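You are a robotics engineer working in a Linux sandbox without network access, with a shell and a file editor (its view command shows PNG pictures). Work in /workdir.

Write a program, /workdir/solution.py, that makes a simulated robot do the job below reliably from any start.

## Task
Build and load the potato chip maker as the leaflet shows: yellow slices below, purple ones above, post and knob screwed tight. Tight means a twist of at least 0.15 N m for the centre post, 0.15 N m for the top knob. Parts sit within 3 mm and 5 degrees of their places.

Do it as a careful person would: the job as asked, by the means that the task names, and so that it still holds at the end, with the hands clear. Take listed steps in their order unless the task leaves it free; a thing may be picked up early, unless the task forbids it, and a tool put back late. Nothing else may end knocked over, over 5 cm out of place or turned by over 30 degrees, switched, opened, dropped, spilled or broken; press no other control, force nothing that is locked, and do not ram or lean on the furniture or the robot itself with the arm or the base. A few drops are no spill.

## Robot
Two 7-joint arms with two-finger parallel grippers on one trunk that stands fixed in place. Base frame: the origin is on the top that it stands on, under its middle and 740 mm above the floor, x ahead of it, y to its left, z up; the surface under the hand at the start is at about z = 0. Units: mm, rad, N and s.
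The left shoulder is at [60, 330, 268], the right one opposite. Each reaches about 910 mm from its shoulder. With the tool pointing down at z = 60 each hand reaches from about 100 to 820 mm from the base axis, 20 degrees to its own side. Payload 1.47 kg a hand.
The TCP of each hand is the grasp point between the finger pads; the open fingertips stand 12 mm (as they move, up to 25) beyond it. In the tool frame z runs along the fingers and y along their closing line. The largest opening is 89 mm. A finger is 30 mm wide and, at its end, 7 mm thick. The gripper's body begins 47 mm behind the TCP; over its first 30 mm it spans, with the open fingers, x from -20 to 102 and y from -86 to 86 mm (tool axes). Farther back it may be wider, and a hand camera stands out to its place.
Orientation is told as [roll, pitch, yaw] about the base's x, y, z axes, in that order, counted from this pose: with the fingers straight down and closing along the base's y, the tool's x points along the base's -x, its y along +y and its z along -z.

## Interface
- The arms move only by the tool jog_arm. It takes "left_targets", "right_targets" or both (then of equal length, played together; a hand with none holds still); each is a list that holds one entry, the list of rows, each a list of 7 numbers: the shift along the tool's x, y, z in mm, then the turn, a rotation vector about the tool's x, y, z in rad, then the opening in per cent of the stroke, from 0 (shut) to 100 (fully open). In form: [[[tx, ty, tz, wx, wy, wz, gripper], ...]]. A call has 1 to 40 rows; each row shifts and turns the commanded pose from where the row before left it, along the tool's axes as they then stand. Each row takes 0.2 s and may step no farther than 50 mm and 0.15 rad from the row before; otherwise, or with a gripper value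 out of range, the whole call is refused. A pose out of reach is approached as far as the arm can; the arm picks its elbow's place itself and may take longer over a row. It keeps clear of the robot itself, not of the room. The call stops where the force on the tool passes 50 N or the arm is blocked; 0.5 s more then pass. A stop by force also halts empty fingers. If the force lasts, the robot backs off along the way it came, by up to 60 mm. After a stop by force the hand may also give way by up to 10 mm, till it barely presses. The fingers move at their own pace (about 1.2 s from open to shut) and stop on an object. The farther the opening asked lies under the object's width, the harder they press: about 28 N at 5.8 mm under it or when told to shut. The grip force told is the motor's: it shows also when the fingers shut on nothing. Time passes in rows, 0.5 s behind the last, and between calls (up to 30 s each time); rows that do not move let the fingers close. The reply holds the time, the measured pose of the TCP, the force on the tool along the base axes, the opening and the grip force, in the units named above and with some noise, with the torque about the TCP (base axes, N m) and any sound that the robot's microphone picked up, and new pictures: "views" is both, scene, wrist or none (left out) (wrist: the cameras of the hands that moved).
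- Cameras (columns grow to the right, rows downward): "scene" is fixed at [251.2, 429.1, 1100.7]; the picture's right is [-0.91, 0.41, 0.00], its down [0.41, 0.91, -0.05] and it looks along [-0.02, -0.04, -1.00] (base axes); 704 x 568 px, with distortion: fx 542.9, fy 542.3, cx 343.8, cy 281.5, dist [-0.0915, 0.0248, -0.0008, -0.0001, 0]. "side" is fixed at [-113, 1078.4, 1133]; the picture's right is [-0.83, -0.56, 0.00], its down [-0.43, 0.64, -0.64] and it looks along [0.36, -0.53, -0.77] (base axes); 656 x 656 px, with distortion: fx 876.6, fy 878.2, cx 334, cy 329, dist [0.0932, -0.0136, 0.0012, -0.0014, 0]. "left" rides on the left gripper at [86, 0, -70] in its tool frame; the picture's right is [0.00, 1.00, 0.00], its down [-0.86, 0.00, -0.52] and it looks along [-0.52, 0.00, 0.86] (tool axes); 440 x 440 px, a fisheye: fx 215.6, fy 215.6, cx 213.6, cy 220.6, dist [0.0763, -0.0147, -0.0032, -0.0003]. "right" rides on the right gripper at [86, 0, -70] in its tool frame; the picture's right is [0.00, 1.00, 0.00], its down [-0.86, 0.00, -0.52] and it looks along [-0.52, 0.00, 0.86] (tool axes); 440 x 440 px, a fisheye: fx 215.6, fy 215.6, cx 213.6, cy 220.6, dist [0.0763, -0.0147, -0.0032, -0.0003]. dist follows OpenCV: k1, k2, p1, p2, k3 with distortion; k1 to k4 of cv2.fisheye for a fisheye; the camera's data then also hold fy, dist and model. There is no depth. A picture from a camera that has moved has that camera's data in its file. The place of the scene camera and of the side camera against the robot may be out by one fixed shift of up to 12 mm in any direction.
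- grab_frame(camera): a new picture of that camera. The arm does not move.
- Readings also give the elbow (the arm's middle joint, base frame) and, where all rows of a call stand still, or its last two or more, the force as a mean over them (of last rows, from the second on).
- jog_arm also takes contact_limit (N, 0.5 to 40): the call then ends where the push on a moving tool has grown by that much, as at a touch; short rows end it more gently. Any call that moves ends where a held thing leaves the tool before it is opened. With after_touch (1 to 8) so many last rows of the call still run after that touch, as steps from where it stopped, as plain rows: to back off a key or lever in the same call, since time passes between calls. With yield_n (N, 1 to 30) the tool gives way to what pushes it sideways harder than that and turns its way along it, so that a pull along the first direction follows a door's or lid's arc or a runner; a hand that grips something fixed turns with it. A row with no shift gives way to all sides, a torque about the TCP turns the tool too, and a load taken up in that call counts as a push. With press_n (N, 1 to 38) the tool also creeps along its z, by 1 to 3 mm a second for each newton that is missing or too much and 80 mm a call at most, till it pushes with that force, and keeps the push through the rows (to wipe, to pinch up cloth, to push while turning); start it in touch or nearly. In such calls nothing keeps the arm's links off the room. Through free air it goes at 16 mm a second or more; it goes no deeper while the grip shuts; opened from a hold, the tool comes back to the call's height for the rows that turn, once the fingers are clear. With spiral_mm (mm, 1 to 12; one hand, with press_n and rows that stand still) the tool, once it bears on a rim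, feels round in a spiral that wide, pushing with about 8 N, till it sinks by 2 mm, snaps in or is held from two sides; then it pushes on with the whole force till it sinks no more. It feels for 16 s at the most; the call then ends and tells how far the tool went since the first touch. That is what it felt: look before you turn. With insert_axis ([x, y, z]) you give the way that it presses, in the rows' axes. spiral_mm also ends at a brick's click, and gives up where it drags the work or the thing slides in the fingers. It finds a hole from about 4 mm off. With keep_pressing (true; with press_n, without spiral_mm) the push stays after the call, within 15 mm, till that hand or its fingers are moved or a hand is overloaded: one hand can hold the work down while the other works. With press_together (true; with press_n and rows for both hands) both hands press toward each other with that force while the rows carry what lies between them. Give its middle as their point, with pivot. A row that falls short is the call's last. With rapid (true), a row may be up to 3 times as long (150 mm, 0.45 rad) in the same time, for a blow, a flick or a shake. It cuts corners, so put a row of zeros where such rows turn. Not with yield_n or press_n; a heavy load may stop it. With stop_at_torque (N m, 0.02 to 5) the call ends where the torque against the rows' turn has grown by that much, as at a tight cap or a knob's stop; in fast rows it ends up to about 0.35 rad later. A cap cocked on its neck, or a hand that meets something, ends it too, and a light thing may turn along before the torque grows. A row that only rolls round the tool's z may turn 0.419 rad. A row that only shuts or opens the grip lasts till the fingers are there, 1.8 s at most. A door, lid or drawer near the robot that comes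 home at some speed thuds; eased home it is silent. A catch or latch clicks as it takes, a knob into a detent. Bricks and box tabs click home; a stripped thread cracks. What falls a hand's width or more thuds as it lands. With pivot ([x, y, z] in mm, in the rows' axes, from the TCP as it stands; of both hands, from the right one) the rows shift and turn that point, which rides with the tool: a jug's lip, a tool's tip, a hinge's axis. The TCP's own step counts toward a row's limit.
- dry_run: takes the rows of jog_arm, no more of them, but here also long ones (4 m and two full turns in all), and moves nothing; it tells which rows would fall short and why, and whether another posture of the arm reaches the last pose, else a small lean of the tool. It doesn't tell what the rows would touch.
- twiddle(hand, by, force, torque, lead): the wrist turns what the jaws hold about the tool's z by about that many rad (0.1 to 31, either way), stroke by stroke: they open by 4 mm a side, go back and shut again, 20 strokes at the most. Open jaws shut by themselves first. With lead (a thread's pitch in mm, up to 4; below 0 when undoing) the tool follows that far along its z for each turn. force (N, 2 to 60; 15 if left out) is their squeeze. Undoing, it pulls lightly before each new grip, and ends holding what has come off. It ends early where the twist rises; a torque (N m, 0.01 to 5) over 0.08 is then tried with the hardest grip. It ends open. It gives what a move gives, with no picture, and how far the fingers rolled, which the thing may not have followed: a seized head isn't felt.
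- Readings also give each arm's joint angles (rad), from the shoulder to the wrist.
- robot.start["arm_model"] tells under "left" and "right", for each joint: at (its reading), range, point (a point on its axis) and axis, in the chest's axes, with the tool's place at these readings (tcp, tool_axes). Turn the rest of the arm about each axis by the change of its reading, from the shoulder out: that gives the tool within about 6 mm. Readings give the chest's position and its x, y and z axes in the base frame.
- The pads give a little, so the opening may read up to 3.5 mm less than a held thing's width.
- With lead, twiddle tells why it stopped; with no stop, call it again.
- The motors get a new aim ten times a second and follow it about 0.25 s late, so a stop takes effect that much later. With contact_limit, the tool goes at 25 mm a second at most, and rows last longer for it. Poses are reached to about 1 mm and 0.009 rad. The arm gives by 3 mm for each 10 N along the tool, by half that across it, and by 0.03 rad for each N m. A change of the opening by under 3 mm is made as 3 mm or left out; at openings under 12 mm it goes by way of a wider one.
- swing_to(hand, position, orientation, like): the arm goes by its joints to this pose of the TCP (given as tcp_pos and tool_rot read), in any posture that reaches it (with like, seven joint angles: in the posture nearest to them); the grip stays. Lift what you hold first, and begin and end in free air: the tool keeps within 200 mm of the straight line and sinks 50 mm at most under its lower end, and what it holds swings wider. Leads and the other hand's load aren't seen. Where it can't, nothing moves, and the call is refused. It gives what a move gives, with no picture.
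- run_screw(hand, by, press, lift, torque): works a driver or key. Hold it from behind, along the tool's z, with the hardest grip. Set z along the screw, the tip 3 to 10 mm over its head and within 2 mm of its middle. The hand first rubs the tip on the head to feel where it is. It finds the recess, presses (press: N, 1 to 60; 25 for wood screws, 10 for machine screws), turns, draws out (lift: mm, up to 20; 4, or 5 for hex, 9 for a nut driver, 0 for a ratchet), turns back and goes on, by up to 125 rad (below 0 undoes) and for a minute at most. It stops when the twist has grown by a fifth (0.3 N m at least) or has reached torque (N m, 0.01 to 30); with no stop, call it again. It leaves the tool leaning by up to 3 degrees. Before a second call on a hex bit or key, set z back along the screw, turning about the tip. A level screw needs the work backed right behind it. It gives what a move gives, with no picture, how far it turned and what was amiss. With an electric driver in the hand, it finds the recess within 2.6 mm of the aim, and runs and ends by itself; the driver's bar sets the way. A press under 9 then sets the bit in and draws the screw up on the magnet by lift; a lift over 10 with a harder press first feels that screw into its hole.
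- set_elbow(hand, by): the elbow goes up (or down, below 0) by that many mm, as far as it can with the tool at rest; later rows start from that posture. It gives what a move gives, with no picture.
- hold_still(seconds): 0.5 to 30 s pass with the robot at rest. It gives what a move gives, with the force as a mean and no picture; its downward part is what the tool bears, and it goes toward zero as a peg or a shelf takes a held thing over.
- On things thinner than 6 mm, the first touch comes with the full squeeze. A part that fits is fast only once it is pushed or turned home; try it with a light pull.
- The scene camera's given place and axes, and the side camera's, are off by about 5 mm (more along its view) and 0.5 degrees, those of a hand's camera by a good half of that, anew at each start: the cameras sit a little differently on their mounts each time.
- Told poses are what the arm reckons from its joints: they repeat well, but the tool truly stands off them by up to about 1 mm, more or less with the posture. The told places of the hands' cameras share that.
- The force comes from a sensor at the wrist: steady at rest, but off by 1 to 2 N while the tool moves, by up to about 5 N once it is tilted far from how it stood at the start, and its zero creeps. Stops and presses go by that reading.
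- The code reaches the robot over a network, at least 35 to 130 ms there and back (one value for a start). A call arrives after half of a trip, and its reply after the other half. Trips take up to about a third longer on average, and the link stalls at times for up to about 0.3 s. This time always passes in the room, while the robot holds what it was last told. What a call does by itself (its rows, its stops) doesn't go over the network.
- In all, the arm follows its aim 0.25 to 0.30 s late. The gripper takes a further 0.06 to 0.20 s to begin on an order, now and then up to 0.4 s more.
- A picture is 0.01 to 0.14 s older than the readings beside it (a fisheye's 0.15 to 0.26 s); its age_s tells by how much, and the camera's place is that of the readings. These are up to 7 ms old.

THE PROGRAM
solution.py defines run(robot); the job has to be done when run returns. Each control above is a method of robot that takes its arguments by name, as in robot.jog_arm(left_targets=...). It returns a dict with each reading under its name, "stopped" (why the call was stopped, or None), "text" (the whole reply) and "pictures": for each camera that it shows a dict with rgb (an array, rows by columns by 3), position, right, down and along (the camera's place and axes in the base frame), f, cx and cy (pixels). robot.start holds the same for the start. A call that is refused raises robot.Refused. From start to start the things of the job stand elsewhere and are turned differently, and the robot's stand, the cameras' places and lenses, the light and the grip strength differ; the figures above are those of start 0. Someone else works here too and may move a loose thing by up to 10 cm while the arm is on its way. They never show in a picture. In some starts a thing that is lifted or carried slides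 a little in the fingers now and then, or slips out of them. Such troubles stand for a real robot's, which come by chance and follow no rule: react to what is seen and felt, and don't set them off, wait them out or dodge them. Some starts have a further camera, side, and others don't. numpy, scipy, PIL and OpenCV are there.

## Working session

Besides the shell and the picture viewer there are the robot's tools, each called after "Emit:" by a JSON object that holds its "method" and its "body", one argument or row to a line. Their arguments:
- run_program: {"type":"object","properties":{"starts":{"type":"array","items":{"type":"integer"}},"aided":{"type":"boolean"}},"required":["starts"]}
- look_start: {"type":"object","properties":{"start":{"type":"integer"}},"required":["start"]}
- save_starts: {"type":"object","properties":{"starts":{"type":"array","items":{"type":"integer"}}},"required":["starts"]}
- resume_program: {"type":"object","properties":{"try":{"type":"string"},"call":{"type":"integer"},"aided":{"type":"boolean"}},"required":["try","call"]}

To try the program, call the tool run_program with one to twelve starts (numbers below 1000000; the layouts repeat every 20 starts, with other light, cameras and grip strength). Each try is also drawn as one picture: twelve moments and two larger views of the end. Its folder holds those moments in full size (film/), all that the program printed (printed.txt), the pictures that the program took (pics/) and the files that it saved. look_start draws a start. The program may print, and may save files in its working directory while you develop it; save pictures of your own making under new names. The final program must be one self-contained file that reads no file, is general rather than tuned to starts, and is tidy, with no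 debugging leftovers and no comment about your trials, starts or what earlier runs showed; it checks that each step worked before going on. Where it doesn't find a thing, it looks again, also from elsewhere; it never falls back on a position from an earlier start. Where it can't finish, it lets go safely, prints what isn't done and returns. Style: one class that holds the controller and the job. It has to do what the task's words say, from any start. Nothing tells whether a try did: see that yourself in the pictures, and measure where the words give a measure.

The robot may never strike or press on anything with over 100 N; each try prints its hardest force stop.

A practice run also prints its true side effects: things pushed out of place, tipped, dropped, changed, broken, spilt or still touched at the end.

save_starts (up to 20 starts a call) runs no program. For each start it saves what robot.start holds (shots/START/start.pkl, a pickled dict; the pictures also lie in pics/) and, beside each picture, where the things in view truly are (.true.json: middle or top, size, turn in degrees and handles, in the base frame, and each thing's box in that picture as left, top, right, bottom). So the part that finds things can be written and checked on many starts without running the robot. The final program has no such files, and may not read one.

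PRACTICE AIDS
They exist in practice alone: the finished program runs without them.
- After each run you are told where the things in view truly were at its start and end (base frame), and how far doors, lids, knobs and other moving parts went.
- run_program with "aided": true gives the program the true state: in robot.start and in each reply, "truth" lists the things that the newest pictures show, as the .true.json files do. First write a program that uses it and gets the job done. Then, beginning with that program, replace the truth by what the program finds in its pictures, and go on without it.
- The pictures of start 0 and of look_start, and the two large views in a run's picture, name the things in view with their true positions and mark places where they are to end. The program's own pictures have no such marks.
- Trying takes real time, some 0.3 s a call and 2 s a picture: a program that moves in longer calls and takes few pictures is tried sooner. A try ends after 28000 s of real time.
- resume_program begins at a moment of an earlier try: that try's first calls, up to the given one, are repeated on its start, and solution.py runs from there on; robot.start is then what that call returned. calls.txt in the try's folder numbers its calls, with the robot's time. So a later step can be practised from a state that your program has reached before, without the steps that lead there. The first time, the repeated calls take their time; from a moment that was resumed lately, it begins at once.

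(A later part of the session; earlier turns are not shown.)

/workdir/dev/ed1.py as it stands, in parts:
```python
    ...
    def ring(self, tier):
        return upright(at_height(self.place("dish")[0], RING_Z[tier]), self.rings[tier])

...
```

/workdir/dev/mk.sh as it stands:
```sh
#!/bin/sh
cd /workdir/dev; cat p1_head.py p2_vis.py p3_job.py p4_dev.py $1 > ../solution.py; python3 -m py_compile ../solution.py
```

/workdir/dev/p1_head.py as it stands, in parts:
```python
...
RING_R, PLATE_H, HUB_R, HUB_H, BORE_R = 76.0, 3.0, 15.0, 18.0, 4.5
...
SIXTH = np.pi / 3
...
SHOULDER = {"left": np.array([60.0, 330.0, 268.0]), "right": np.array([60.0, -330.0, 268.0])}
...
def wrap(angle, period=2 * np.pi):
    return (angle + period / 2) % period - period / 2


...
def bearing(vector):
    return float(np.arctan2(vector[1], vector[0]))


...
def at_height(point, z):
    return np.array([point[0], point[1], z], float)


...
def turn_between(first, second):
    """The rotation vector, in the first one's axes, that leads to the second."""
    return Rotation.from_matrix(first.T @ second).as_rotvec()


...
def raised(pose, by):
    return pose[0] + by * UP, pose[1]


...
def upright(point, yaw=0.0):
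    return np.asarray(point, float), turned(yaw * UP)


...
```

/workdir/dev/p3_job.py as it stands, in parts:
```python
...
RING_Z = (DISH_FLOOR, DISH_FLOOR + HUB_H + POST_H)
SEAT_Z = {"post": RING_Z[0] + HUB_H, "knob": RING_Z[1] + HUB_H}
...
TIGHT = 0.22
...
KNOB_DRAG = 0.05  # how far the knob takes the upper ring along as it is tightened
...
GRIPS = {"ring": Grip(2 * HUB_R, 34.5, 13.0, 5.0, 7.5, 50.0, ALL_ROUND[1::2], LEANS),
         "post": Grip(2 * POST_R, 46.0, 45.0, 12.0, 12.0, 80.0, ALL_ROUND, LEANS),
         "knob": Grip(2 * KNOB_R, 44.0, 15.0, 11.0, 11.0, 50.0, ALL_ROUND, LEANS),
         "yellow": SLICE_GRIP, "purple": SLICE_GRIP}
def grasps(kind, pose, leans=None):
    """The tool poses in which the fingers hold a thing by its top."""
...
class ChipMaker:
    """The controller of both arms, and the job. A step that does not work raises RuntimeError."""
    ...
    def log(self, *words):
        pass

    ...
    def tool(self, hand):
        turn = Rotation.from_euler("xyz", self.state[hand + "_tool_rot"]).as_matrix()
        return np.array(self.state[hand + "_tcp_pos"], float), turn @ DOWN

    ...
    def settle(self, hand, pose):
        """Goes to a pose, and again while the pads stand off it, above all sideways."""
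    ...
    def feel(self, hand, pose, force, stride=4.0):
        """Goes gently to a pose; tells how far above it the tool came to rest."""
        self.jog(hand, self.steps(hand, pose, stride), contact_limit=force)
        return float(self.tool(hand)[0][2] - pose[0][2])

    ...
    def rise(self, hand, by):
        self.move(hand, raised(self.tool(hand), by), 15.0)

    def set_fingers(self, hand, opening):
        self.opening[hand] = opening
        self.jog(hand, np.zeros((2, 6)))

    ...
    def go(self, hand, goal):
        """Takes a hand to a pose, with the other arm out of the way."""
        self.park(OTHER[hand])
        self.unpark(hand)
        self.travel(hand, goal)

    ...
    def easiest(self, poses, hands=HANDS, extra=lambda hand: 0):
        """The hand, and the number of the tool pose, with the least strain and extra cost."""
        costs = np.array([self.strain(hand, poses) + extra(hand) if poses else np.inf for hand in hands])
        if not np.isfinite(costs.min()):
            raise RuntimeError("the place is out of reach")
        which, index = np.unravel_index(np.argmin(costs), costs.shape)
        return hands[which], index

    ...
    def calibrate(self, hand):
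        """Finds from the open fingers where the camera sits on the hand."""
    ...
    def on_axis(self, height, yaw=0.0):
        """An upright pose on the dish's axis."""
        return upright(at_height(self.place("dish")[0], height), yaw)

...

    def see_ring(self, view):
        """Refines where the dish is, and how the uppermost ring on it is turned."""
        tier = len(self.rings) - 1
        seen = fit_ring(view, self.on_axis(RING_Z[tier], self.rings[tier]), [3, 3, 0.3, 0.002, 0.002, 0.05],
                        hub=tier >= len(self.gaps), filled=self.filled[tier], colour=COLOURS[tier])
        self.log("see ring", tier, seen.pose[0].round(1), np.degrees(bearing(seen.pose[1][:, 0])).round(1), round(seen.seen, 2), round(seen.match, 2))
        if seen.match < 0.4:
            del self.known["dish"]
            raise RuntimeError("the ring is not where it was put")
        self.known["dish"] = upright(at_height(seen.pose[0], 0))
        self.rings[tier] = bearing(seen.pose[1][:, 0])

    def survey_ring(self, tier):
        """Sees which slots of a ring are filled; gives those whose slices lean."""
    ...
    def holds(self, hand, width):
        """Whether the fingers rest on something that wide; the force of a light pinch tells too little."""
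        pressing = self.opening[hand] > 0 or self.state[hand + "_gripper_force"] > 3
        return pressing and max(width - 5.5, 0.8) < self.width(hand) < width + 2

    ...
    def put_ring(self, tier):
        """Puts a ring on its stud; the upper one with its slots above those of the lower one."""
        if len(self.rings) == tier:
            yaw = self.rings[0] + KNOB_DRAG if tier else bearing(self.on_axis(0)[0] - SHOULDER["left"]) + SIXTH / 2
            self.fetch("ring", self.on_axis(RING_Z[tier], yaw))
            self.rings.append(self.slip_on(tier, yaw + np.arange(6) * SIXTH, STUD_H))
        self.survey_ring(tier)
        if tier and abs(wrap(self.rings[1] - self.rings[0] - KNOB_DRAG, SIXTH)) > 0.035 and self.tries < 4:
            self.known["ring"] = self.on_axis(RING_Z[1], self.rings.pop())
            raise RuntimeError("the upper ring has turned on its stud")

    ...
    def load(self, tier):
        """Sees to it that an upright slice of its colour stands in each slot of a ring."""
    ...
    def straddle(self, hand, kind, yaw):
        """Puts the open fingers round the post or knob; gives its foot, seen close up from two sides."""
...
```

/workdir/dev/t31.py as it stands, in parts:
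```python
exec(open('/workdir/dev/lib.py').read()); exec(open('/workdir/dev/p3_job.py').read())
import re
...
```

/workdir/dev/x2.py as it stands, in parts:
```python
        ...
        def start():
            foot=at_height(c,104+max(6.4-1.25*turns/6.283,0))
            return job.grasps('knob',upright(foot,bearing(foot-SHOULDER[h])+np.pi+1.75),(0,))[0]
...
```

View /workdir/start0/pics/000_side.png

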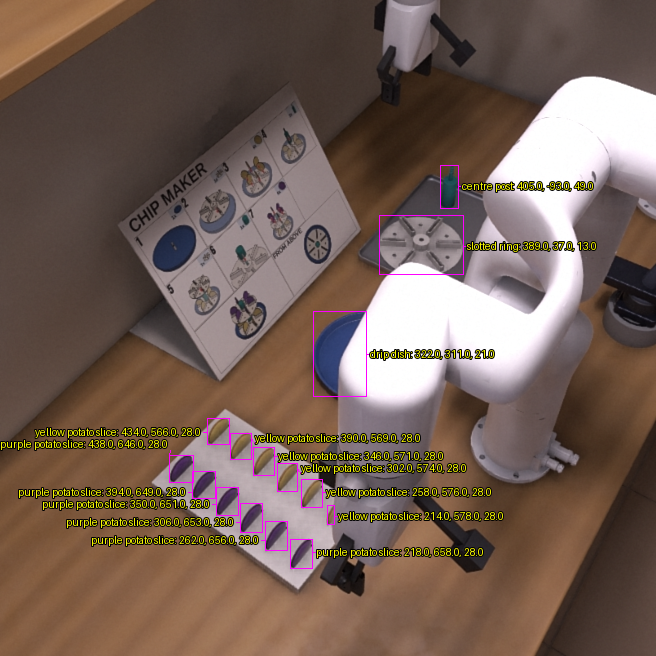

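View /workdir/v/leaf.png

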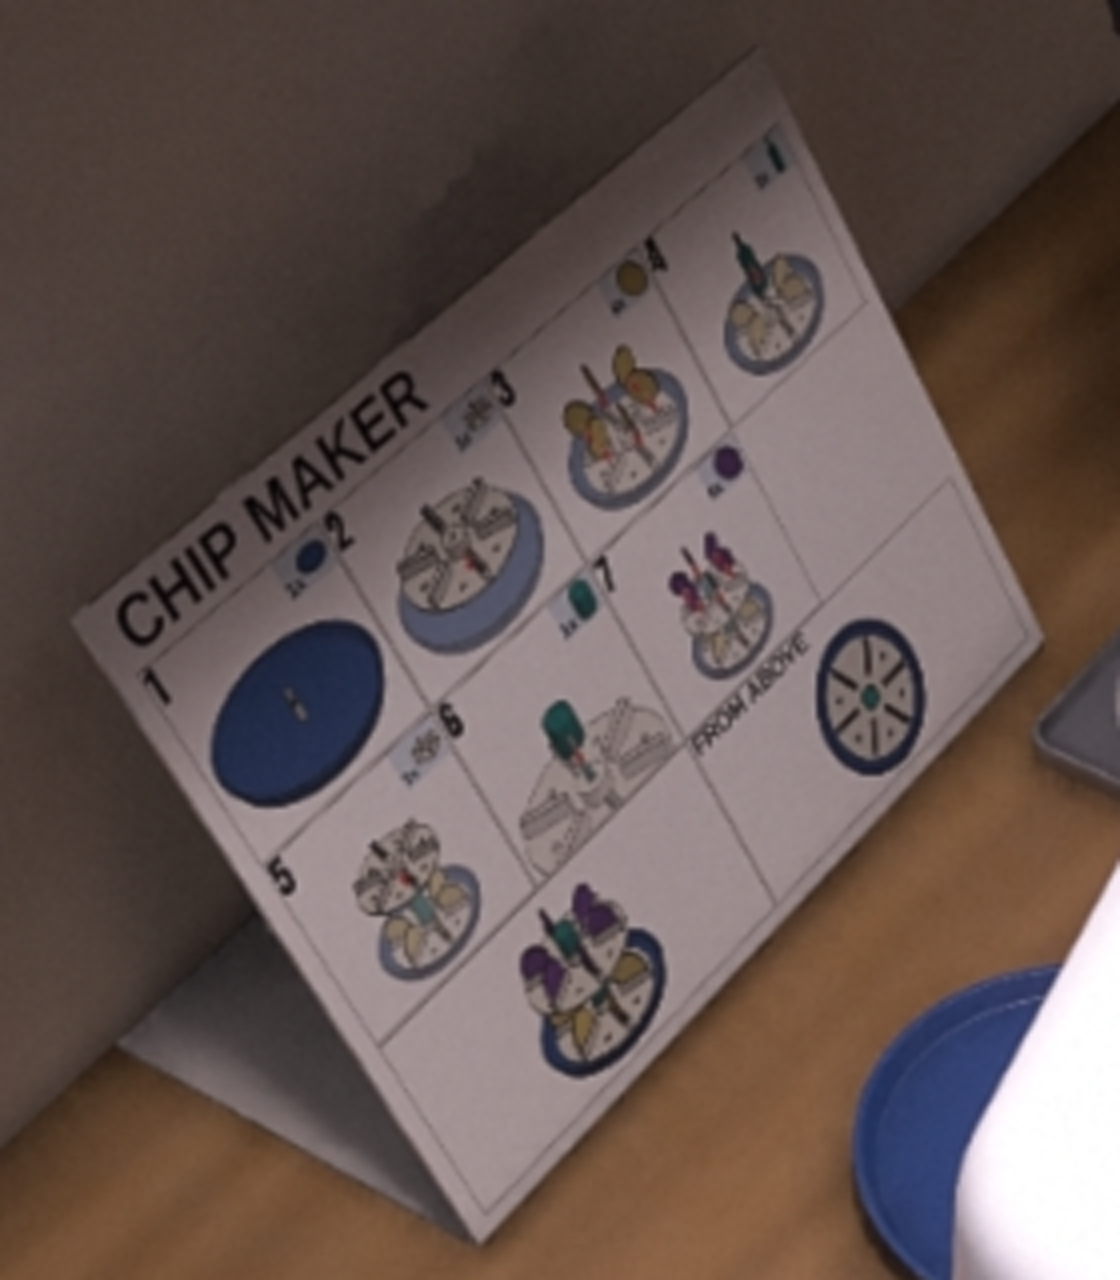

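```bash
cd /workdir && sed -n 780,868p solution.py && sed -n 721,731p solution.py && sed -n 135,139p solution.py && sed -n 970,983p solution.py && sed -n 1083,1122p solution.py && cat > dev/probe2.py <<'EOF'
def run(robot):
    def show(tag):
        d = robot.grab_frame(camera='left')
        print(tag, d['left_tcp_pos'], d['left_tool_rot'], d['left_width'], d['left_moment'], [(t['name'][-5:], t['centre'], t.get('yaw')) for t in d.get('truth') or [] if 'slice' not in t['name']])
    def jog(rows, **k):
        d = robot.jog_arm(left_targets=[rows], **k); print('   ', d['stopped'], d['left_moment'], d['left_contact_force'], d.get('sound')); return d
    show('start')
    jog([[0,0,2,0,0,0,42]])
    jog([[0,0,0,0,0,0,0]])
    for i in range(4):
        jog([[0,0,0,0,0,0,0]]*4+[[0,0,0,0,0,-0.025,0]]*6, press_n=9)
        show('undone %d'%i)
    jog([[0,0,0,0,0,0,42]])
    show('open')
EOF
cp dev/probe2.py solution.py
```

```text
class ChipMaker:
    """The controller of both arms, and the job. A step that does not work raises RuntimeError."""

    def __init__(self, robot):
        self.robot = robot
        self.state = robot.start
        self.opening = {hand: STROKE for hand in HANDS}
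        self.mount = {}                 # each hand camera's pose on its tool
        self.barred = {hand: [] for hand in HANDS}  # the postures that a swing did not get to
        self.parked = set()
        self.held = None
        self.known = {}                 # the poses of the things that were seen
        self.lost = {}                  # where things went missing
        self.clearings = []             # the free places, where parts have been taken away
        self.spent = []                 # the grasps that have not got hold of a fallen thing
        self.stock = {}                 # the colours in the rack's slots
        self.rings = []                 # how the rings on the dish are turned
        self.filled = [set(), set()]    # the filled slots of the lower and the upper ring
        self.gaps = {}                  # how far the post and the knob have still to go on their threads
        self.failures = Counter()       # those of the present step, by the number of slices in place

    @property
    def tries(self):
        """How often the present step has failed at the point where it now is."""
        return self.failures[sum(map(len, self.filled))]

    # ------------------------------------------------------------ moving

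    def tool(self, hand):
        turn = Rotation.from_euler("xyz", self.state[hand + "_tool_rot"]).as_matrix()
        return np.array(self.state[hand + "_tcp_pos"], float), turn @ DOWN

    def width(self, hand):
        return float(self.state[hand + "_width"])

    def jog(self, hand, steps, views="none", **options):
        """Plays rows of six numbers; tells why they were stopped, if they were."""
        rows = [[*map(float, step), min(100.0, 100 * float(self.opening[hand]) / STROKE)] for step in steps]
        for first in range(0, len(rows), 40):
            self.state = self.robot.jog_arm(**{hand + "_targets": [rows[first:first + 40]]}, views=views, **options)
            if self.state["stopped"]:
                break
        self.check_hold()
        return self.state["stopped"]

    def steps(self, hand, pose, stride):
        """The rows that lead straight to a pose."""
        position, axes = self.tool(hand)
        shift, turn = pose[0] - position, turn_between(axes, pose[1])
        count = int(max(np.linalg.norm(shift) / stride, np.linalg.norm(turn) / 0.145)) + 1
        return [[*shift @ axes @ turned(turn * k / count) / count, *turn / count] for k in range(count)]

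    def move(self, hand, pose, stride=45.0):
        """Moves straight through free air."""
        if stopped := self.jog(hand, self.steps(hand, pose, stride)):
            raise RuntimeError(stopped)
        if np.linalg.norm(self.tool(hand)[0] - pose[0]) > 12:
            raise RuntimeError(f"the {hand} arm fell short")

    def settle(self, hand, pose):
        """Goes to a pose, and again while the pads stand off it, above all sideways."""
        for _ in range(4):
            here = self.tool(hand)
            miss = (apply(here, PADS) - apply(pose, PADS)) @ pose[1] / [0.5, 0.4, 1.0]
            if np.linalg.norm(miss) < 1 and np.linalg.norm(turn_between(here[1], pose[1])) < 0.012:
                return
            self.move(hand, pose, 20.0)

    def feel(self, hand, pose, force, stride=4.0):
        """Goes gently to a pose; tells how far above it the tool came to rest."""
        self.jog(hand, self.steps(hand, pose, stride), contact_limit=force)
        return float(self.tool(hand)[0][2] - pose[0][2])

    def lower(self, hand, pose, force, stride):
        """Like feel, but goes on straight down as long as a touch proves to be a mere graze."""
        left = self.feel(hand, pose, force, stride)
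        sunk = np.inf
        while left > 2 and sunk > 1:
            sunk = left - self.feel(hand, (at_height(self.tool(hand)[0], pose[0][2]), pose[1]), force, 1.0)
            left -= sunk
        return left

    def rise(self, hand, by):
        self.move(hand, raised(self.tool(hand), by), 15.0)

    def set_fingers(self, hand, opening):
        self.opening[hand] = opening
        self.jog(hand, np.zeros((2, 6)))

def grasps(kind, pose, leans=None):
    """The tool poses in which the fingers hold a thing by its top."""
    grip, found = GRIPS[kind], []
    for lean in np.radians(leans or grip.leans):
        beyond = min(grip.beyond, (grip.room - FINGER_HALF * abs(np.sin(lean))) / np.cos(lean))
        for turn in grip.turns:
            axes = tool_axes(turn, lean)
            found.append(compose(pose, (grip.at * UP + (beyond - tip_length(grip.width)) * axes[:, 2], axes)))
    return found


def tip_length(width):
    """How far the fingertips stand beyond the TCP at this opening."""
    return float(np.sqrt(54.7 ** 2 - (35 - (STROKE - width) / 2) ** 2) - 29.4)


    def look(self, hand):
        picture, tool = self.picture(hand), self.tool(hand)
        view = make_view(picture, compose(tool, self.mount[hand]))
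        hide_hand(view, tool, self.width(hand))
        return view

    def overlook(self, point, ahead, hands=HANDS):
        """A view from a point, or from so far ahead of it; at 75 the camera is straight above it."""
        poses = [(point + ahead * heading(yaw), tool_axes(yaw)) for yaw in ALL_ROUND + 0.2 * self.tries]
        hand, index = self.easiest(poses, hands, lambda one: 0.7 * (one in self.parked))
        self.opening[hand] = STROKE
        self.go(hand, poses[index])
        return self.look(hand)

    # ------------------------------------------------------------ holding

    def holds(self, hand, width):
        """Whether the fingers rest on something that wide; the force of a light pinch tells too little."""
        pressing = self.opening[hand] > 0 or self.state[hand + "_gripper_force"] > 3
        return pressing and max(width - 5.5, 0.8) < self.width(hand) < width + 2

    def check_hold(self, seen=True):
        held = self.held
        if held and not (seen and self.holds(held.hand, held.width)):
            self.held, self.lost[held.kind] = None, self.tool(held.hand)[0]
            raise RuntimeError(f"the {name_of(held.kind)} slipped out of the fingers")

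    def take_hold(self, hand, kind, pose, width):
        """Checks that the closed fingers have a thing, and notes how it sits in them."""
        if not self.holds(hand, width):
            raise RuntimeError(f"the fingers missed the {name_of(kind)}")
        self.lost.pop(kind, None)
        position, axes = compose(invert(self.tool(hand)), pose)
        self.held = SimpleNamespace(hand=hand, kind=kind, width=width, pose=(position * [1, 0, 1], axes),
                                    origin=self.held.origin if self.held else pose)

    def grab(self, hand, kind, pose, grasp):
        """From above a thing: goes down round it, grips it and lifts it."""
        self.settle(hand, raised(grasp, 30))
        if self.feel(hand, grasp, 5) > 2.5:
            raise RuntimeError(f"the fingers met something on their way round the {name_of(kind)}")
        self.set_fingers(hand, 0.0)
        self.take_hold(hand, kind, pose, GRIPS[kind].width)
        self.rise(hand, 35)

    def let_go(self):
        held, self.held = self.held, None
        self.set_fingers(held.hand, max(GRIPS[held.kind].opening, held.width + 4))
        self.rise(held.hand, GRIPS[held.kind].hover + 5)

    def carrying(self, pose):
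        """The tool pose that brings the held thing to a pose."""
        return compose(pose, invert(self.held.pose))
```

Emit:
{"method": "resume_program", "body": {
  "try": "074_start816",
  "call": 574,
  "aided": true
}}

```text
start 816: the program crashed; ended at 907 s after 1 calls; force stops 0; side effects: none; picture: runs/078_start816/film.png
truly, at the start (base frame, mm): drip dish middle [285.0, 307.0, 21.0], turned -11.0 degrees; slotted ring middle [167.0, -130.0, 13.0], turned -88.0 degrees; yellow potato slice middle [179.0, 522.0, 28.0], turned -81.0 degrees; yellow potato slice middle [222.0, 529.0, 28.0], turned -81.0 degrees; yellow potato slice middle [265.0, 536.0, 28.0], turned -81.0 degrees; yellow potato slice middle [309.0, 543.0, 28.0], turned -81.0 degrees; yellow potato slice middle [352.0, 550.0, 28.0], turned -81.0 degrees; yellow potato slice middle [396.0, 557.0, 28.0], turned -81.0 degrees; slotted ring middle [315.0, -36.0, 13.0], turned -88.0 degrees; purple potato slice middle [166.0, 601.0, 28.0], turned -81.0 degrees; purple potato slice middle [209.0, 608.0, 28.0], turned -81.0 degrees; purple potato slice middle [253.0, 615.0, 28.0], turned -81.0 degrees; purple potato slice middle [296.0, 622.0, 28.0], turned -81.0 degrees; purple potato slice middle [340.0, 629.0, 28.0], turned -81.0 degrees; purple potato slice middle [383.0, 636.0, 28.0], turned -81.0 degrees; centre post middle [334.0, -165.0, 49.0], turned 92.0 degrees
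truly, at the end (base frame, mm): drip dish middle [285.0, 307.0, 21.0], turned -10.0 degrees; slotted ring middle [285.0, 308.0, 19.0], turned -95.0 degrees; yellow potato slice middle [331.0, 330.0, 35.0], turned -155.0 degrees; yellow potato slice middle [326.0, 280.0, 35.0], turned 145.0 degrees; yellow potato slice middle [289.0, 359.0, 35.0], turned -95.0 degrees; yellow potato slice middle [237.0, 287.0, 35.0], turned -155.0 degrees; yellow potato slice middle [243.0, 338.0, 35.0], turned 144.0 degrees; slotted ring middle [284.0, 307.0, 95.0], turned -46.0 degrees; purple potato slice middle [166.0, 602.0, 28.0], turned -81.0 degrees; purple potato slice middle [209.0, 608.0, 28.0], turned -81.0 degrees; purple potato slice middle [253.0, 615.0, 28.0], turned -81.0 degrees; purple potato slice middle [296.0, 622.0, 28.0], turned -81.0 degrees; purple potato slice middle [340.0, 629.0, 28.0], turned -81.0 degrees; purple potato slice middle [383.0, 636.0, 28.0], turned -81.0 degrees; centre post middle [285.0, 307.0, 72.0], turned 143.0 degrees; top knob middle [285.0, 307.0, 118.0], turned 113.0 degrees
Traceback (most recent call last):
  File "solution.py", line 7, in run
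    show('start')
    ~~~~^^^^^^^^^
  File "solution.py", line 4, in show
    print(tag, d['left_tcp_pos'], d['left_tool_rot'], d['left_width'], d['left_moment'], [(t['name'][-5:], t['centre'], t.get('yaw')) for t in d.get('truth') or [] if 'slice' not in t['name']])
               ~^^^^^^^^^^^^^^^^
KeyError: 'left_tcp_pos'
```

```bash
cd /workdir && cp dev/final_v5.py solution.py && cat runs/078_start816/printed.txt
```

```text
Traceback (most recent call last):
  File "solution.py", line 7, in run
    show('start')
    ~~~~^^^^^^^^^
  File "solution.py", line 4, in show
    print(tag, d['left_tcp_pos'], d['left_tool_rot'], d['left_width'], d['left_moment'], [(t['name'][-5:], t['centre'], t.get('yaw')) for t in d.get('truth') or [] if 'slice' not in t['name']])
               ~^^^^^^^^^^^^^^^^
KeyError: 'left_tcp_pos'
```

```bash
cd /workdir && cat > dev/probe2.py <<'EOF'
def run(robot):
    def jog(tag, rows, **k):
        d = robot.jog_arm(left_targets=[rows], views='wrist', **k)
        print(tag, d['stopped'], d['left_contact_force'], d['left_tcp_pos'], d['left_tool_rot'], d['left_width'], d['left_moment'], [(t['name'][-5:], t['centre'][2], t.get('yaw')) for t in d.get('truth') or [] if 'slice' not in t['name']])
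    jog('start', [[0,0,2,0,0,0,42]])
    jog('shut', [[0,0,0,0,0,0,0]])
    for i in range(4):
        jog('undone', [[0,0,0,0,0,0,0]]*4+[[0,0,0,0,0,-0.025,0]]*6, press_n=9)
    jog('open', [[0,0,0,0,0,0,42]])
EOF
cp dev/probe2.py solution.py
```

```text
(no output)
```

Emit:
{"method": "resume_program", "body": {
  "try": "074_start816",
  "call": 574,
  "aided": true
}}

```text
start 816: the program ran to its end; ended at 921 s after 7 calls; force stops 0; side effects: none; picture: runs/079_start816/film.png
truly, at the start (base frame, mm): drip dish middle [285.0, 307.0, 21.0], turned -11.0 degrees; slotted ring middle [167.0, -130.0, 13.0], turned -88.0 degrees; yellow potato slice middle [179.0, 522.0, 28.0], turned -81.0 degrees; yellow potato slice middle [222.0, 529.0, 28.0], turned -81.0 degrees; yellow potato slice middle [265.0, 536.0, 28.0], turned -81.0 degrees; yellow potato slice middle [309.0, 543.0, 28.0], turned -81.0 degrees; yellow potato slice middle [352.0, 550.0, 28.0], turned -81.0 degrees; yellow potato slice middle [396.0, 557.0, 28.0], turned -81.0 degrees; slotted ring middle [315.0, -36.0, 13.0], turned -88.0 degrees; purple potato slice middle [166.0, 601.0, 28.0], turned -81.0 degrees; purple potato slice middle [209.0, 608.0, 28.0], turned -81.0 degrees; purple potato slice middle [253.0, 615.0, 28.0], turned -81.0 degrees; purple potato slice middle [296.0, 622.0, 28.0], turned -81.0 degrees; purple potato slice middle [340.0, 629.0, 28.0], turned -81.0 degrees; purple potato slice middle [383.0, 636.0, 28.0], turned -81.0 degrees; centre post middle [334.0, -165.0, 49.0], turned 92.0 degrees
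truly, at the end (base frame, mm): drip dish middle [285.0, 307.0, 21.0], turned -10.0 degrees; slotted ring middle [285.0, 308.0, 19.0], turned -95.0 degrees; yellow potato slice middle [331.0, 330.0, 35.0], turned -155.0 degrees; yellow potato slice middle [326.0, 280.0, 35.0], turned 145.0 degrees; yellow potato slice middle [289.0, 359.0, 35.0], turned -95.0 degrees; yellow potato slice middle [238.0, 287.0, 35.0], turned -155.0 degrees; yellow potato slice middle [243.0, 338.0, 35.0], turned 144.0 degrees; slotted ring middle [284.0, 307.0, 95.0], turned -45.0 degrees; purple potato slice middle [166.0, 602.0, 28.0], turned -81.0 degrees; purple potato slice middle [209.0, 608.0, 28.0], turned -81.0 degrees; purple potato slice middle [253.0, 615.0, 28.0], turned -81.0 degrees; purple potato slice middle [296.0, 622.0, 28.0], turned -81.0 degrees; purple potato slice middle [340.0, 629.0, 28.0], turned -81.0 degrees; purple potato slice middle [383.0, 636.0, 28.0], turned -81.0 degrees; centre post middle [285.0, 307.0, 72.0], turned 143.0 degrees; top knob middle [285.0, 307.0, 118.0], turned 147.0 degrees
start None [-0.9, 0.6, -0.9] [284.1, 307.0, 130.4] [0.002, -0.005, -1.77] 37.2 [-0.1, -0.13, 0.02] [(' dish', 21.0, -10.0), (' ring', 19.0, -95.0), (' ring', 95.0, -46.0), (' post', 72.0, 143.0), (' knob', 118.0, 113.0)]
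shut None [-1.0, 0.1, -0.4] [284.2, 307.0, 130.5] [0.002, -0.005, -1.77] 27.2 [-0.07, 0.17, 0.04] [(' dish', 21.0, -10.0), (' ring', 19.0, -95.0), (' ring', 95.0, -46.0), (' post', 72.0, 143.0), (' knob', 118.0, 113.0)]
undone None [-7.5, 2.1, 9.9] [284.4, 306.9, 130.4] [-0.002, -0.007, -1.619] 27.2 [-0.13, -0.11, -0.08] [(' dish', 21.0, -10.0), (' ring', 19.0, -95.0), (' ring', 95.0, -45.0), (' post', 72.0, 143.0), (' knob', 118.0, 122.0)]
undone None [-7.6, 1.8, 9.9] [284.5, 306.9, 130.4] [-0.004, -0.007, -1.471] 27.2 [-0.11, -0.05, -0.01] [(' dish', 21.0, -10.0), (' ring', 19.0, -95.0), (' ring', 95.0, -45.0), (' post', 72.0, 143.0), (' knob', 118.0, 130.0)]
undone None [-7.4, 2.2, 9.7] [284.6, 306.9, 130.4] [-0.003, -0.007, -1.325] 27.2 [-0.1, -0.07, -0.01] [(' dish', 21.0, -10.0), (' ring', 19.0, -95.0), (' ring', 95.0, -45.0), (' post', 72.0, 143.0), (' knob', 118.0, 139.0)]
undone None [-5.7, 2.1, 6.9] [284.6, 306.9, 130.4] [-0.004, -0.007, -1.169] 27.2 [-0.11, -0.06, -0.01] [(' dish', 21.0, -10.0), (' ring', 19.0, -95.0), (' ring', 95.0, -45.0), (' post', 72.0, 143.0), (' knob', 118.0, 147.0)]
open None [-0.8, 0.4, -0.7] [284.5, 306.9, 130.4] [-0.004, -0.007, -1.168] 37.2 [-0.05, -0.1, 0.02] [(' dish', 21.0, -10.0), (' ring', 19.0, -95.0), (' ring', 95.0, -45.0), (' post', 72.0, 143.0), (' knob', 118.0, 147.0)]
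```

```bash
cd /workdir && cp dev/final_v5.py solution.py && cat runs/079_start816/printed.txt
```

```text
start None [-0.9, 0.6, -0.9] [284.1, 307.0, 130.4] [0.002, -0.005, -1.77] 37.2 [-0.1, -0.13, 0.02] [(' dish', 21.0, -10.0), (' ring', 19.0, -95.0), (' ring', 95.0, -46.0), (' post', 72.0, 143.0), (' knob', 118.0, 113.0)]
shut None [-1.0, 0.1, -0.4] [284.2, 307.0, 130.5] [0.002, -0.005, -1.77] 27.2 [-0.07, 0.17, 0.04] [(' dish', 21.0, -10.0), (' ring', 19.0, -95.0), (' ring', 95.0, -46.0), (' post', 72.0, 143.0), (' knob', 118.0, 113.0)]
undone None [-7.5, 2.1, 9.9] [284.4, 306.9, 130.4] [-0.002, -0.007, -1.619] 27.2 [-0.13, -0.11, -0.08] [(' dish', 21.0, -10.0), (' ring', 19.0, -95.0), (' ring', 95.0, -45.0), (' post', 72.0, 143.0), (' knob', 118.0, 122.0)]
undone None [-7.6, 1.8, 9.9] [284.5, 306.9, 130.4] [-0.004, -0.007, -1.471] 27.2 [-0.11, -0.05, -0.01] [(' dish', 21.0, -10.0), (' ring', 19.0, -95.0), (' ring', 95.0, -45.0), (' post', 72.0, 143.0), (' knob', 118.0, 130.0)]
undone None [-7.4, 2.2, 9.7] [284.6, 306.9, 130.4] [-0.003, -0.007, -1.325] 27.2 [-0.1, -0.07, -0.01] [(' dish', 21.0, -10.0), (' ring', 19.0, -95.0), (' ring', 95.0, -45.0), (' post', 72.0, 143.0), (' knob', 118.0, 139.0)]
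undone None [-5.7, 2.1, 6.9] [284.6, 306.9, 130.4] [-0.004, -0.007, -1.169] 27.2 [-0.11, -0.06, -0.01] [(' dish', 21.0, -10.0), (' ring', 19.0, -95.0), (' ring', 95.0, -45.0), (' post', 72.0, 143.0), (' knob', 118.0, 147.0)]
open None [-0.8, 0.4, -0.7] [284.5, 306.9, 130.4] [-0.004, -0.007, -1.168] 37.2 [-0.05, -0.1, 0.02] [(' dish', 21.0, -10.0), (' ring', 19.0, -95.0), (' ring', 95.0, -45.0), (' post', 72.0, 143.0), (' knob', 118.0, 147.0)]
```

```bash
cd /workdir && cmp solution.py dev/final_v5.py; python3 - <<'EOF'
import re,glob
w=lambda a:(a+30)%60-30
cur=None;o=[]
for run in sorted(glob.glob('/workdir/runs/0[3-7]*')):
    try: L=open(run+'/log.txt').read()
    except: continue
    if 'STEP load 1' not in L or 'STEP screw_on knob' not in L: continue
    f=lambda t,s:[float(x) for x in re.findall(r'see ring %d \[.*?\] (\S+)'%t,s)]
    try:
        a,b=L.split('STEP screw_on knob',1); b,c=b.split('STEP load 1',1); lo=f(0,a)[-1]
        s='%s:%.1f>%.1f'%(run.split('start')[-1],w(f(1,a)[-1]-lo),w(f(1,c)[0]-lo))
    except Exception as e: continue
    k=run.split('/')[-1][:3]
    if k!=cur: print(); print(k,end=' '); cur=k
    print(s,end='  ')
EOF
echo; grep -n "def screw_on" -A36 dev/p3_job.py; grep -n "def attempt" -A32 dev/p3_job.py; cat dev/res.py
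```

```text
030 85:2.2>-0.6  87:1.3>-5.2  
031 240:3.0>0.3  242:2.7>-0.3  243:3.3>3.1  244:2.8>1.7  246:2.9>-0.8  247:2.7>1.7  249:2.8>-1.4  251:3.3>-0.4  253:3.4>0.7  256:2.6>2.6  
037 100:2.4>1.7  103:3.0>1.0  106:3.2>2.2  111:2.9>0.4  114:2.6>-2.2  308:3.1>-2.5  
043 100:2.7>1.1  103:4.6>1.4  106:3.0>1.1  111:2.8>0.4  114:2.7>0.7  117:2.9>0.2  308:2.9>2.3  309:2.6>-1.7  
044 106:3.1>-2.8  117:3.2>0.3  212:3.5>1.4  215:3.7>-0.6  219:4.1>2.0  302:3.2>2.2  305:3.2>1.2  
045 201:3.1>-1.9  204:3.0>2.6  207:2.9>0.2  210:2.4>-0.4  213:2.9>0.4  216:3.1>0.9  218:2.9>1.7  308:2.8>1.4  
059 507:2.7>-1.2  
923:    def screw_on(self, kind):
924-        """Sets the post or knob on its thread, and turns it until two grips running find it tight."""
925-        if kind not in self.gaps:
926-            self.fetch(kind, self.on_axis(SEAT_Z[kind]))
927-            self.slip_on(len(self.gaps), ALL_ROUND, STUD_H - HUB_H - THREAD[kind])
928-            self.gaps[kind] = THREAD[kind]
929-        hand, _ = self.easiest(grasps(kind, self.on_axis(SEAT_Z[kind]), (0,)))
930-        yaw = bearing(self.on_axis(0)[0] - SHOULDER[hand]) - np.pi / 2
931-        middle, stops = self.straddle(hand, kind, yaw), 0
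932-        for _ in range(24):
933-            self.settle(hand, grasps(kind, upright(at_height(middle, SEAT_Z[kind] + self.gaps[kind]), yaw))[0])
934-            self.set_fingers(hand, 0.0)
935-            if not self.holds(hand, GRIPS[kind].width):
936-                raise RuntimeError(f"the fingers missed the {kind}")
937-            # Near the seat: slowly, and pressing harder, so that the dish does not turn along.
938-            near, before = stops or self.gaps[kind] < PITCH[kind] * 0.75, self.tool(hand)
939-            rolls = [0] * 4 + [0.025 if stops else 0.055] * 36 if near else [np.pi / 20] * 20
940-            stopped = self.jog(hand, np.outer(rolls, np.eye(6)[5]), press_n=9 if near else 3, stop_at_torque=TIGHT)
941-            rolled = wrap(turn_between(before[1], self.tool(hand)[1])[2] - 2) + 2
942-            middle = (apply(before, PADS) + apply(self.tool(hand), PADS)) / 2
943-            self.gaps[kind] = max(self.gaps[kind] - PITCH[kind] * rolled / (2 * np.pi), 0.0)
944-            self.log("stroke", rolled, middle, self.state[hand + "_contact_force"], self.state[hand + "_moment"])
945-            self.set_fingers(hand, GRIPS[kind].width + 10)
946-            stops = stops + 1 if stopped and "torque" in stopped else 0
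947-            if stops == 2:
948-                break
949-            self.jog(hand, [[0, 0, -8, 0, 0, 0]] + [[0, 0, 0, 0, 0, -rolled / 8]] * 8)
950-        self.rise(hand, GRIPS[kind].hover)
951-        self.gaps[kind] = max(self.see_on_thread(hand, kind)[2] - SEAT_Z[kind], 0.0)
952-        if stops < 2 or self.gaps[kind] > 2.6:
953-            raise RuntimeError(f"the {kind} is not tight on its seat")
954-
955-    # ------------------------------------------------------------ the whole job
956-
957-    def back_off(self):
958-        """After a setback: frees the fingers that carry nothing, and draws the hands back."""
959-        for hand in HANDS:
970:    def attempt(self, step, *arguments):
971-        """Tries a step until it works or keeps failing without progress; tells whether it worked."""
972-        self.failures.clear()
973-        while True:
974-            self.log("STEP", step.__name__, *arguments)
975-            try:
976-                step(*arguments)
977-                return True
978-            except (RuntimeError, self.robot.Refused) as trouble:
979-                self.log("SETBACK", trouble)
980-                print(f"Setback: {trouble}.")
981-                with suppress(RuntimeError, self.robot.Refused):
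982-                    self.back_off()
983-                self.failures[sum(map(len, self.filled))] += 1
984-                if self.tries > 8:
985-                    return False
986-
987-    def plan(self):
988-        return [("calibrating the left camera", self.calibrate, "left"),
989-                ("calibrating the right camera", self.calibrate, "right"),
990-                ("putting the lower ring on", self.put_ring, 0),
991-                ("loading the yellow slices", self.load, 0),
992-                ("screwing the centre post tight", self.screw_on, "post"),
993-                ("checking the yellow slices", self.load, 0),
994-                ("putting the upper ring on", self.put_ring, 1),
995-                ("screwing the top knob tight", self.screw_on, "knob"),
996-                ("loading the purple slices", self.load, 1)]
997-
998-    def run(self):
999-        """Does the steps in their order; ends with empty hands clear of the work, whatever happens."""
1000-        steps = self.plan()
1001-        try:
1002-            while steps and self.attempt(*steps[0][1:]):
# res.py run call "step what" [nsteps] [extra hook file defining dev_more(job)]
import sys,base64,os
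run,call,step=sys.argv[1:4]; n=int(sys.argv[4]) if len(sys.argv)>4 else 99
blob=base64.b64encode(open(f'/workdir/runs/{run}/s{int(call):03d}.pkl','rb').read()).decode()
t=f'''
def dev_hook(job):
    import base64
    job.__dict__.update(pickle.loads(base64.b64decode("{blob}")))
    plan=job.plan(); i=[f"{{p[-2].__name__}} {{p[-1]}}" for p in plan].index("{step}")
    job.plan=lambda: plan[i:i+{n}]
    if 'dev_more' in globals(): dev_more(job)
'''+(open(sys.argv[5]).read() if len(sys.argv)>5 else '')
open('/workdir/dev/_res.py','w').write(t); os.system('/workdir/dev/mk.sh _res.py')
```

```bash
cd /workdir && cp dev/p3_job.py dev/p3_v9.bak && python3 - <<'EOF'
p='/workdir/dev/p3_job.py'; t=open(p).read()
def rep(a,b):
    global t
    assert t.count(a)==1,(t.count(a),a); t=t.replace(a,b)
rep('''        if tier and abs(wrap(self.rings[1] - self.rings[0] - KNOB_DRAG, SIXTH)) > 0.035 and self.tries < 4:''',
    '''        if tier and abs(self.skew() - KNOB_DRAG) > 0.035 and self.tries < 4:''')
rep('''    def see_ring(self, view):
''','''    def skew(self):
        """How far the upper ring's slots are turned from those of the lower ring."""
        return wrap(self.rings[1] - self.rings[0], SIXTH)

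    def see_ring(self, view):
''')
rep('''    def screw_on(self, kind):
''','''    def screwing_hand(self, kind):
        """The hand that is to turn the post or knob, and the yaw from which its wrist has half a turn to go."""
        hand, _ = self.easiest(grasps(kind, self.on_axis(SEAT_Z[kind]), (0,)))
        return hand, bearing(self.on_axis(0)[0] - SHOULDER[hand]) - np.pi / 2

    def clasp(self, hand, kind, foot, yaw):
        """Grips a part on the dish's axis that stands between the fingers."""
        self.settle(hand, grasps(kind, upright(foot, yaw))[0])
        self.set_fingers(hand, 0.0)
        if not self.holds(hand, GRIPS[kind].width):
            raise RuntimeError(f"the fingers missed the {kind}")

    def roll(self, hand, rolls, **options):
        """Rolls the tool clockwise, row by row; gives how far it got, and whether the torque stopped it."""
        before = self.tool(hand)[1]
        stopped = self.jog(hand, np.outer(rolls, np.eye(6)[5]), **options)
        return wrap(turn_between(before, self.tool(hand)[1])[2] - 1) + 1, "torque" in (stopped or "")

    def screw_on(self, kind):
''')
rep('''        hand, _ = self.easiest(grasps(kind, self.on_axis(SEAT_Z[kind]), (0,)))
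        yaw = bearing(self.on_axis(0)[0] - SHOULDER[hand]) - np.pi / 2
        middle, stops''','''        hand, yaw = self.screwing_hand(kind)
        middle, stops''')
rep('''            self.settle(hand, grasps(kind, upright(at_height(middle, SEAT_Z[kind] + self.gaps[kind]), yaw))[0])
            self.set_fingers(hand, 0.0)
            if not self.holds(hand, GRIPS[kind].width):
                raise RuntimeError(f"the fingers missed the {kind}")
''','''            self.clasp(hand, kind, at_height(middle, SEAT_Z[kind] + self.gaps[kind]), yaw)
''')
rep('''            stopped = self.jog(hand, np.outer(rolls, np.eye(6)[5]), press_n=9 if near else 3, stop_at_torque=TIGHT)
            rolled = wrap(turn_between(before[1], self.tool(hand)[1])[2] - 2) + 2
''','''            rolled, tight = self.roll(hand, rolls, press_n=9 if near else 3, stop_at_torque=TIGHT)
''')
rep('''stops + 1 if stopped and "torque" in stopped else 0''','''stops + 1 if tight else 0''')
rep('''            raise RuntimeError(f"the {kind} is not tight on its seat")
''','''            raise RuntimeError(f"the {kind} is not tight on its seat")

    def turn_upper_ring(self, by):
        """Eases the knob by a quarter turn, and turns the ring under it clockwise by its hub."""
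        hand, yaw = self.screwing_hand("knob")
        middle = self.straddle(hand, "knob", yaw)
        yaw += wrap(self.rings[1] - yaw, SIXTH) - 2 * SIXTH
        self.clasp(hand, "knob", middle, yaw)
        self.roll(hand, [0] * 4 + [-np.pi / 72] * 36, press_n=9)
        self.set_fingers(hand, GRIPS["ring"].opening)
        foot = at_height(middle, RING_Z[1])
        hub = grasps("ring", upright(foot, yaw + SIXTH))[0]
        self.settle(hand, raised(hub, 15))
        if self.feel(hand, hub, 5) > 2.5:
            raise RuntimeError("the fingers met something on their way round the ring")
        self.clasp(hand, "ring", foot, yaw + SIXTH)
        self.rings[1] -= self.roll(hand, [by / 20] * 20, stop_at_torque=TIGHT / 2)[0]
        self.log("ring turned", by, self.skew(), self.state[hand + "_contact_force"], self.state[hand + "_moment"])
        self.set_fingers(hand, GRIPS["ring"].opening)
        self.rise(hand, HUB_H + GRIPS["knob"].hover)

    def line_up(self):
        """Sees to it that the upper ring's slots are still above those of the lower ring under the tight knob."""
        if self.tries:
            self.screw_on("knob")
        self.survey_ring(1)
        self.log("skew", np.degrees(self.skew()))
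        if abs(self.skew()) > 0.075 and self.tries < 4:
            self.turn_upper_ring(self.skew() - KNOB_DRAG)
            raise RuntimeError("the knob has taken the upper ring along")
        if abs(self.skew()) > np.radians(5):
            print("Not done: lining up the slots of the two rings.")
''')
rep('''                ("loading the purple slices", self.load, 1)]''','''                ("checking the upper ring under the tight knob", self.line_up),
                ("loading the purple slices", self.load, 1)]''')
open(p,'w').write(t)
EOF
grep -n "def calibrate" -B5 -A12 dev/p3_job.py; ls runs/074_start816/pics | head -5; cat runs/074_start816/pics/000_left.json
```

```text
271-
272-    def picture(self, hand):
273-        self.jog(hand, np.zeros((1, 6)), views="wrist")
274-        return self.state["pictures"][hand]
275-
276:    def calibrate(self, hand):
277-        """Finds from the open fingers where the camera sits on the hand."""
278-        if self.tries:
279-            self.travel(hand, (HOME[hand][0], tool_axes(np.pi / 2 - self.tries * np.pi / 5)))
280-        picture = self.picture(hand)
281-        told = told_pose(picture)
282-        fingers = fit_fingers(make_view(picture, told), self.tool(hand))
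283-        self.log("calibrate", hand, fingers.match)
284-        if fingers.match < max(0.85 - 0.1 * self.tries, 0.3):
285-            raise RuntimeError(f"the {hand} camera does not show its fingers well")
286-        self.mount[hand] = compose(invert(fingers.pose), told)
287-
288-    def look(self, hand):
000_left.json
000_left.png
000_right.json
000_right.png
000_scene.json
{"position": [-18.5, 729.9, 419.3], "right": [-0.001, 1.0, -0.0024], "down": [0.8558, 0.0021, 0.5172], "along": [0.5172, -0.0015, -0.8558], "f": 215.6, "cx": 213.6, "cy": 220.6, "fy": 215.6, "dist": [0.0763, -0.0147, -0.0032, -0.0003], "model": "fisheye", "age_s": 0.183}
```

Emit:
{"method": "save_starts", "body": {
  "starts": [816]
}}

```text
shots/816: start.pkl, pics/000_scene.true.json, pics/000_right.true.json, pics/000_left.true.json, pics/000_side.true.json
```

```bash
cd /workdir && python3 - <<'EOF'
import pickle,sys,numpy as np,types
sys.path.insert(0,'dev'); import final_v5 as S
st=pickle.load(open('shots/816/start.pkl','rb'))
job=S.ChipMaker(types.SimpleNamespace(start=st)); job.picture=lambda h: st['pictures'][h]
for h in S.HANDS: job.calibrate(h)
m='{'+','.join('"%s":(np.array(%s),np.array(%s))'%(h,p[0].tolist(),p[1].tolist()) for h,p in job.mount.items())+'}'
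open('dev/_r816.py','w').write(f'''
def dev_hook(job):
    job.known['dish']=upright([284.5,307,0]); job.rings=[np.radians(-95.5),np.radians(-33)]
    job.filled=[set(range(6)),set()]; job.gaps={{'post':0,'knob':0}}; job.parked={{'right'}}; job.opening={{'left':37.6,'right':18}}
    job.mount={m}
    plan=job.plan(); job.plan=lambda:plan[-2:-1]
''')
EOF
dev/mk.sh _r816.py
```

```text
(no output)
```

Emit:
{"method": "resume_program", "body": {
  "try": "074_start816",
  "call": 576
}}

```text
start 816: the program ran to its end; ended at 1004 s after 52 calls; force stops 0; side effects: none; picture: runs/081_start816/film.png
truly, at the start (base frame, mm): drip dish middle [285.0, 307.0, 21.0], turned -11.0 degrees; slotted ring middle [167.0, -130.0, 13.0], turned -88.0 degrees; yellow potato slice middle [179.0, 522.0, 28.0], turned -81.0 degrees; yellow potato slice middle [222.0, 529.0, 28.0], turned -81.0 degrees; yellow potato slice middle [265.0, 536.0, 28.0], turned -81.0 degrees; yellow potato slice middle [309.0, 543.0, 28.0], turned -81.0 degrees; yellow potato slice middle [352.0, 550.0, 28.0], turned -81.0 degrees; yellow potato slice middle [396.0, 557.0, 28.0], turned -81.0 degrees; slotted ring middle [315.0, -36.0, 13.0], turned -88.0 degrees; purple potato slice middle [166.0, 601.0, 28.0], turned -81.0 degrees; purple potato slice middle [209.0, 608.0, 28.0], turned -81.0 degrees; purple potato slice middle [253.0, 615.0, 28.0], turned -81.0 degrees; purple potato slice middle [296.0, 622.0, 28.0], turned -81.0 degrees; purple potato slice middle [340.0, 629.0, 28.0], turned -81.0 degrees; purple potato slice middle [383.0, 636.0, 28.0], turned -81.0 degrees; centre post middle [334.0, -165.0, 49.0], turned 92.0 degrees
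truly, at the end (base frame, mm): drip dish middle [285.0, 307.0, 21.0], turned -10.0 degrees; slotted ring middle [285.0, 308.0, 19.0], turned -95.0 degrees; yellow potato slice middle [331.0, 330.0, 35.0], turned -155.0 degrees; yellow potato slice middle [326.0, 280.0, 35.0], turned 145.0 degrees; yellow potato slice middle [289.0, 359.0, 35.0], turned -95.0 degrees; yellow potato slice middle [238.0, 287.0, 35.0], turned -155.0 degrees; yellow potato slice middle [243.0, 338.0, 35.0], turned 144.0 degrees; slotted ring middle [284.0, 307.0, 95.0], turned -32.0 degrees; purple potato slice middle [166.0, 602.0, 28.0], turned -81.0 degrees; purple potato slice middle [209.0, 608.0, 28.0], turned -81.0 degrees; purple potato slice middle [253.0, 615.0, 28.0], turned -81.0 degrees; purple potato slice middle [296.0, 622.0, 28.0], turned -81.0 degrees; purple potato slice middle [340.0, 629.0, 28.0], turned -81.0 degrees; purple potato slice middle [383.0, 636.0, 28.0], turned -81.0 degrees; centre post middle [285.0, 307.0, 72.0], turned 143.0 degrees; top knob middle [285.0, 307.0, 118.0], turned 115.0 degrees
Setback: the knob has taken the upper ring along.
```

```bash
cd /workdir && cp dev/final_v5.py solution.py && cut -c1-220 runs/080_start816/log.txt
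```

```text
cut: runs/080_start816/log.txt: No such file or directory
```

```bash
cd /workdir; ls runs | tail -5; ls runs/080*; cut -c1-220 runs/081_start816/log.txt
```

```text
076_start816
077_start816
078_start816
079_start816
081_start816
[0 0] STEP line_up
[3 912.9] see ring 1 [283.6 307.8  86.2] -45.5 1.0 0.84
[3 912.9] leans [None, None, None, None, None, None]
[3 912.9] skew -9.96
[6 916.5] confirm dish [284.3 307.2   0. ] 0.0 1.0 0.94
[6 916.5] stands [284.39 307.24 103.72] 1.0 0.88
[24 953.6] ring turned -0.22 0.05 [-1.1, 0.2, -0.4] [-0.05, -0.13, 0.02]
[26 956.5] SETBACK the knob has taken the upper ring along
[27 957.9] STEP line_up
[30 962.0] confirm dish [284.5 307.3   0. ] 0.0 1.0 0.98
[30 962.0] stands [284.59 307.44 104.2 ] 1.0 0.77
[38 980.6]   jog_arm {'stopped': 'stopped in row 29 (left hand): the torque grew by the amount asked; the commanded pose is now the measured one'}
[38 980.6] stroke 1.32 [284.56 307.46 118.65] [0.5, 1.0, -0.4] [0.01, 0.03, -0.1]
[43 989.0]   jog_arm {'stopped': 'stopped in row 7 (left hand): the torque grew by the amount asked; the commanded pose is now the measured one'}
[43 989.0] stroke 0.06 [284.35 307.29 117.45] [-0.3, -0.3, -0.5] [-0.08, 0.09, -0.04]
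[46 992.8] confirm dish [284.1 307.5   0. ] 0.0 1.0 1.0
[46 992.8] stands [284.05 307.65 104.15] 1.0 0.92
[49 997.9] see ring 1 [284.3 306.8  86.5] -32.0 1.0 0.81
[49 997.9] leans [None, None, None, None, None, None]
[49 997.9] skew 3.5
[49 997.9] STEP put_back
[49 997.9] STEP park left
[52 1003.9] STEP park right
cpu 1ls: cannot access 'runs/080*': No such file or directory
```

```bash
cd /workdir && cat > dev/_skew.py <<'EOF'

def dev_hook(job):
    rng=np.random.default_rng(int(abs(job.robot.start['right_tcp_pos'][2])*10))
    off=rng.choice([-0.2,-0.15,-0.1,0.2]); old=job.put_ring
    def put_ring(tier):
        global KNOB_DRAG
        KNOB_DRAG=off
        try: old(tier)
        finally: KNOB_DRAG=0.05
    job.put_ring=put_ring
    plan=job.plan(); job.plan=lambda:[p for p in plan if p[1].__name__!='load']
    plan.insert(5,("see",job.survey_ring,0))
EOF
dev/mk.sh _skew.py
```

```text
(no output)
```

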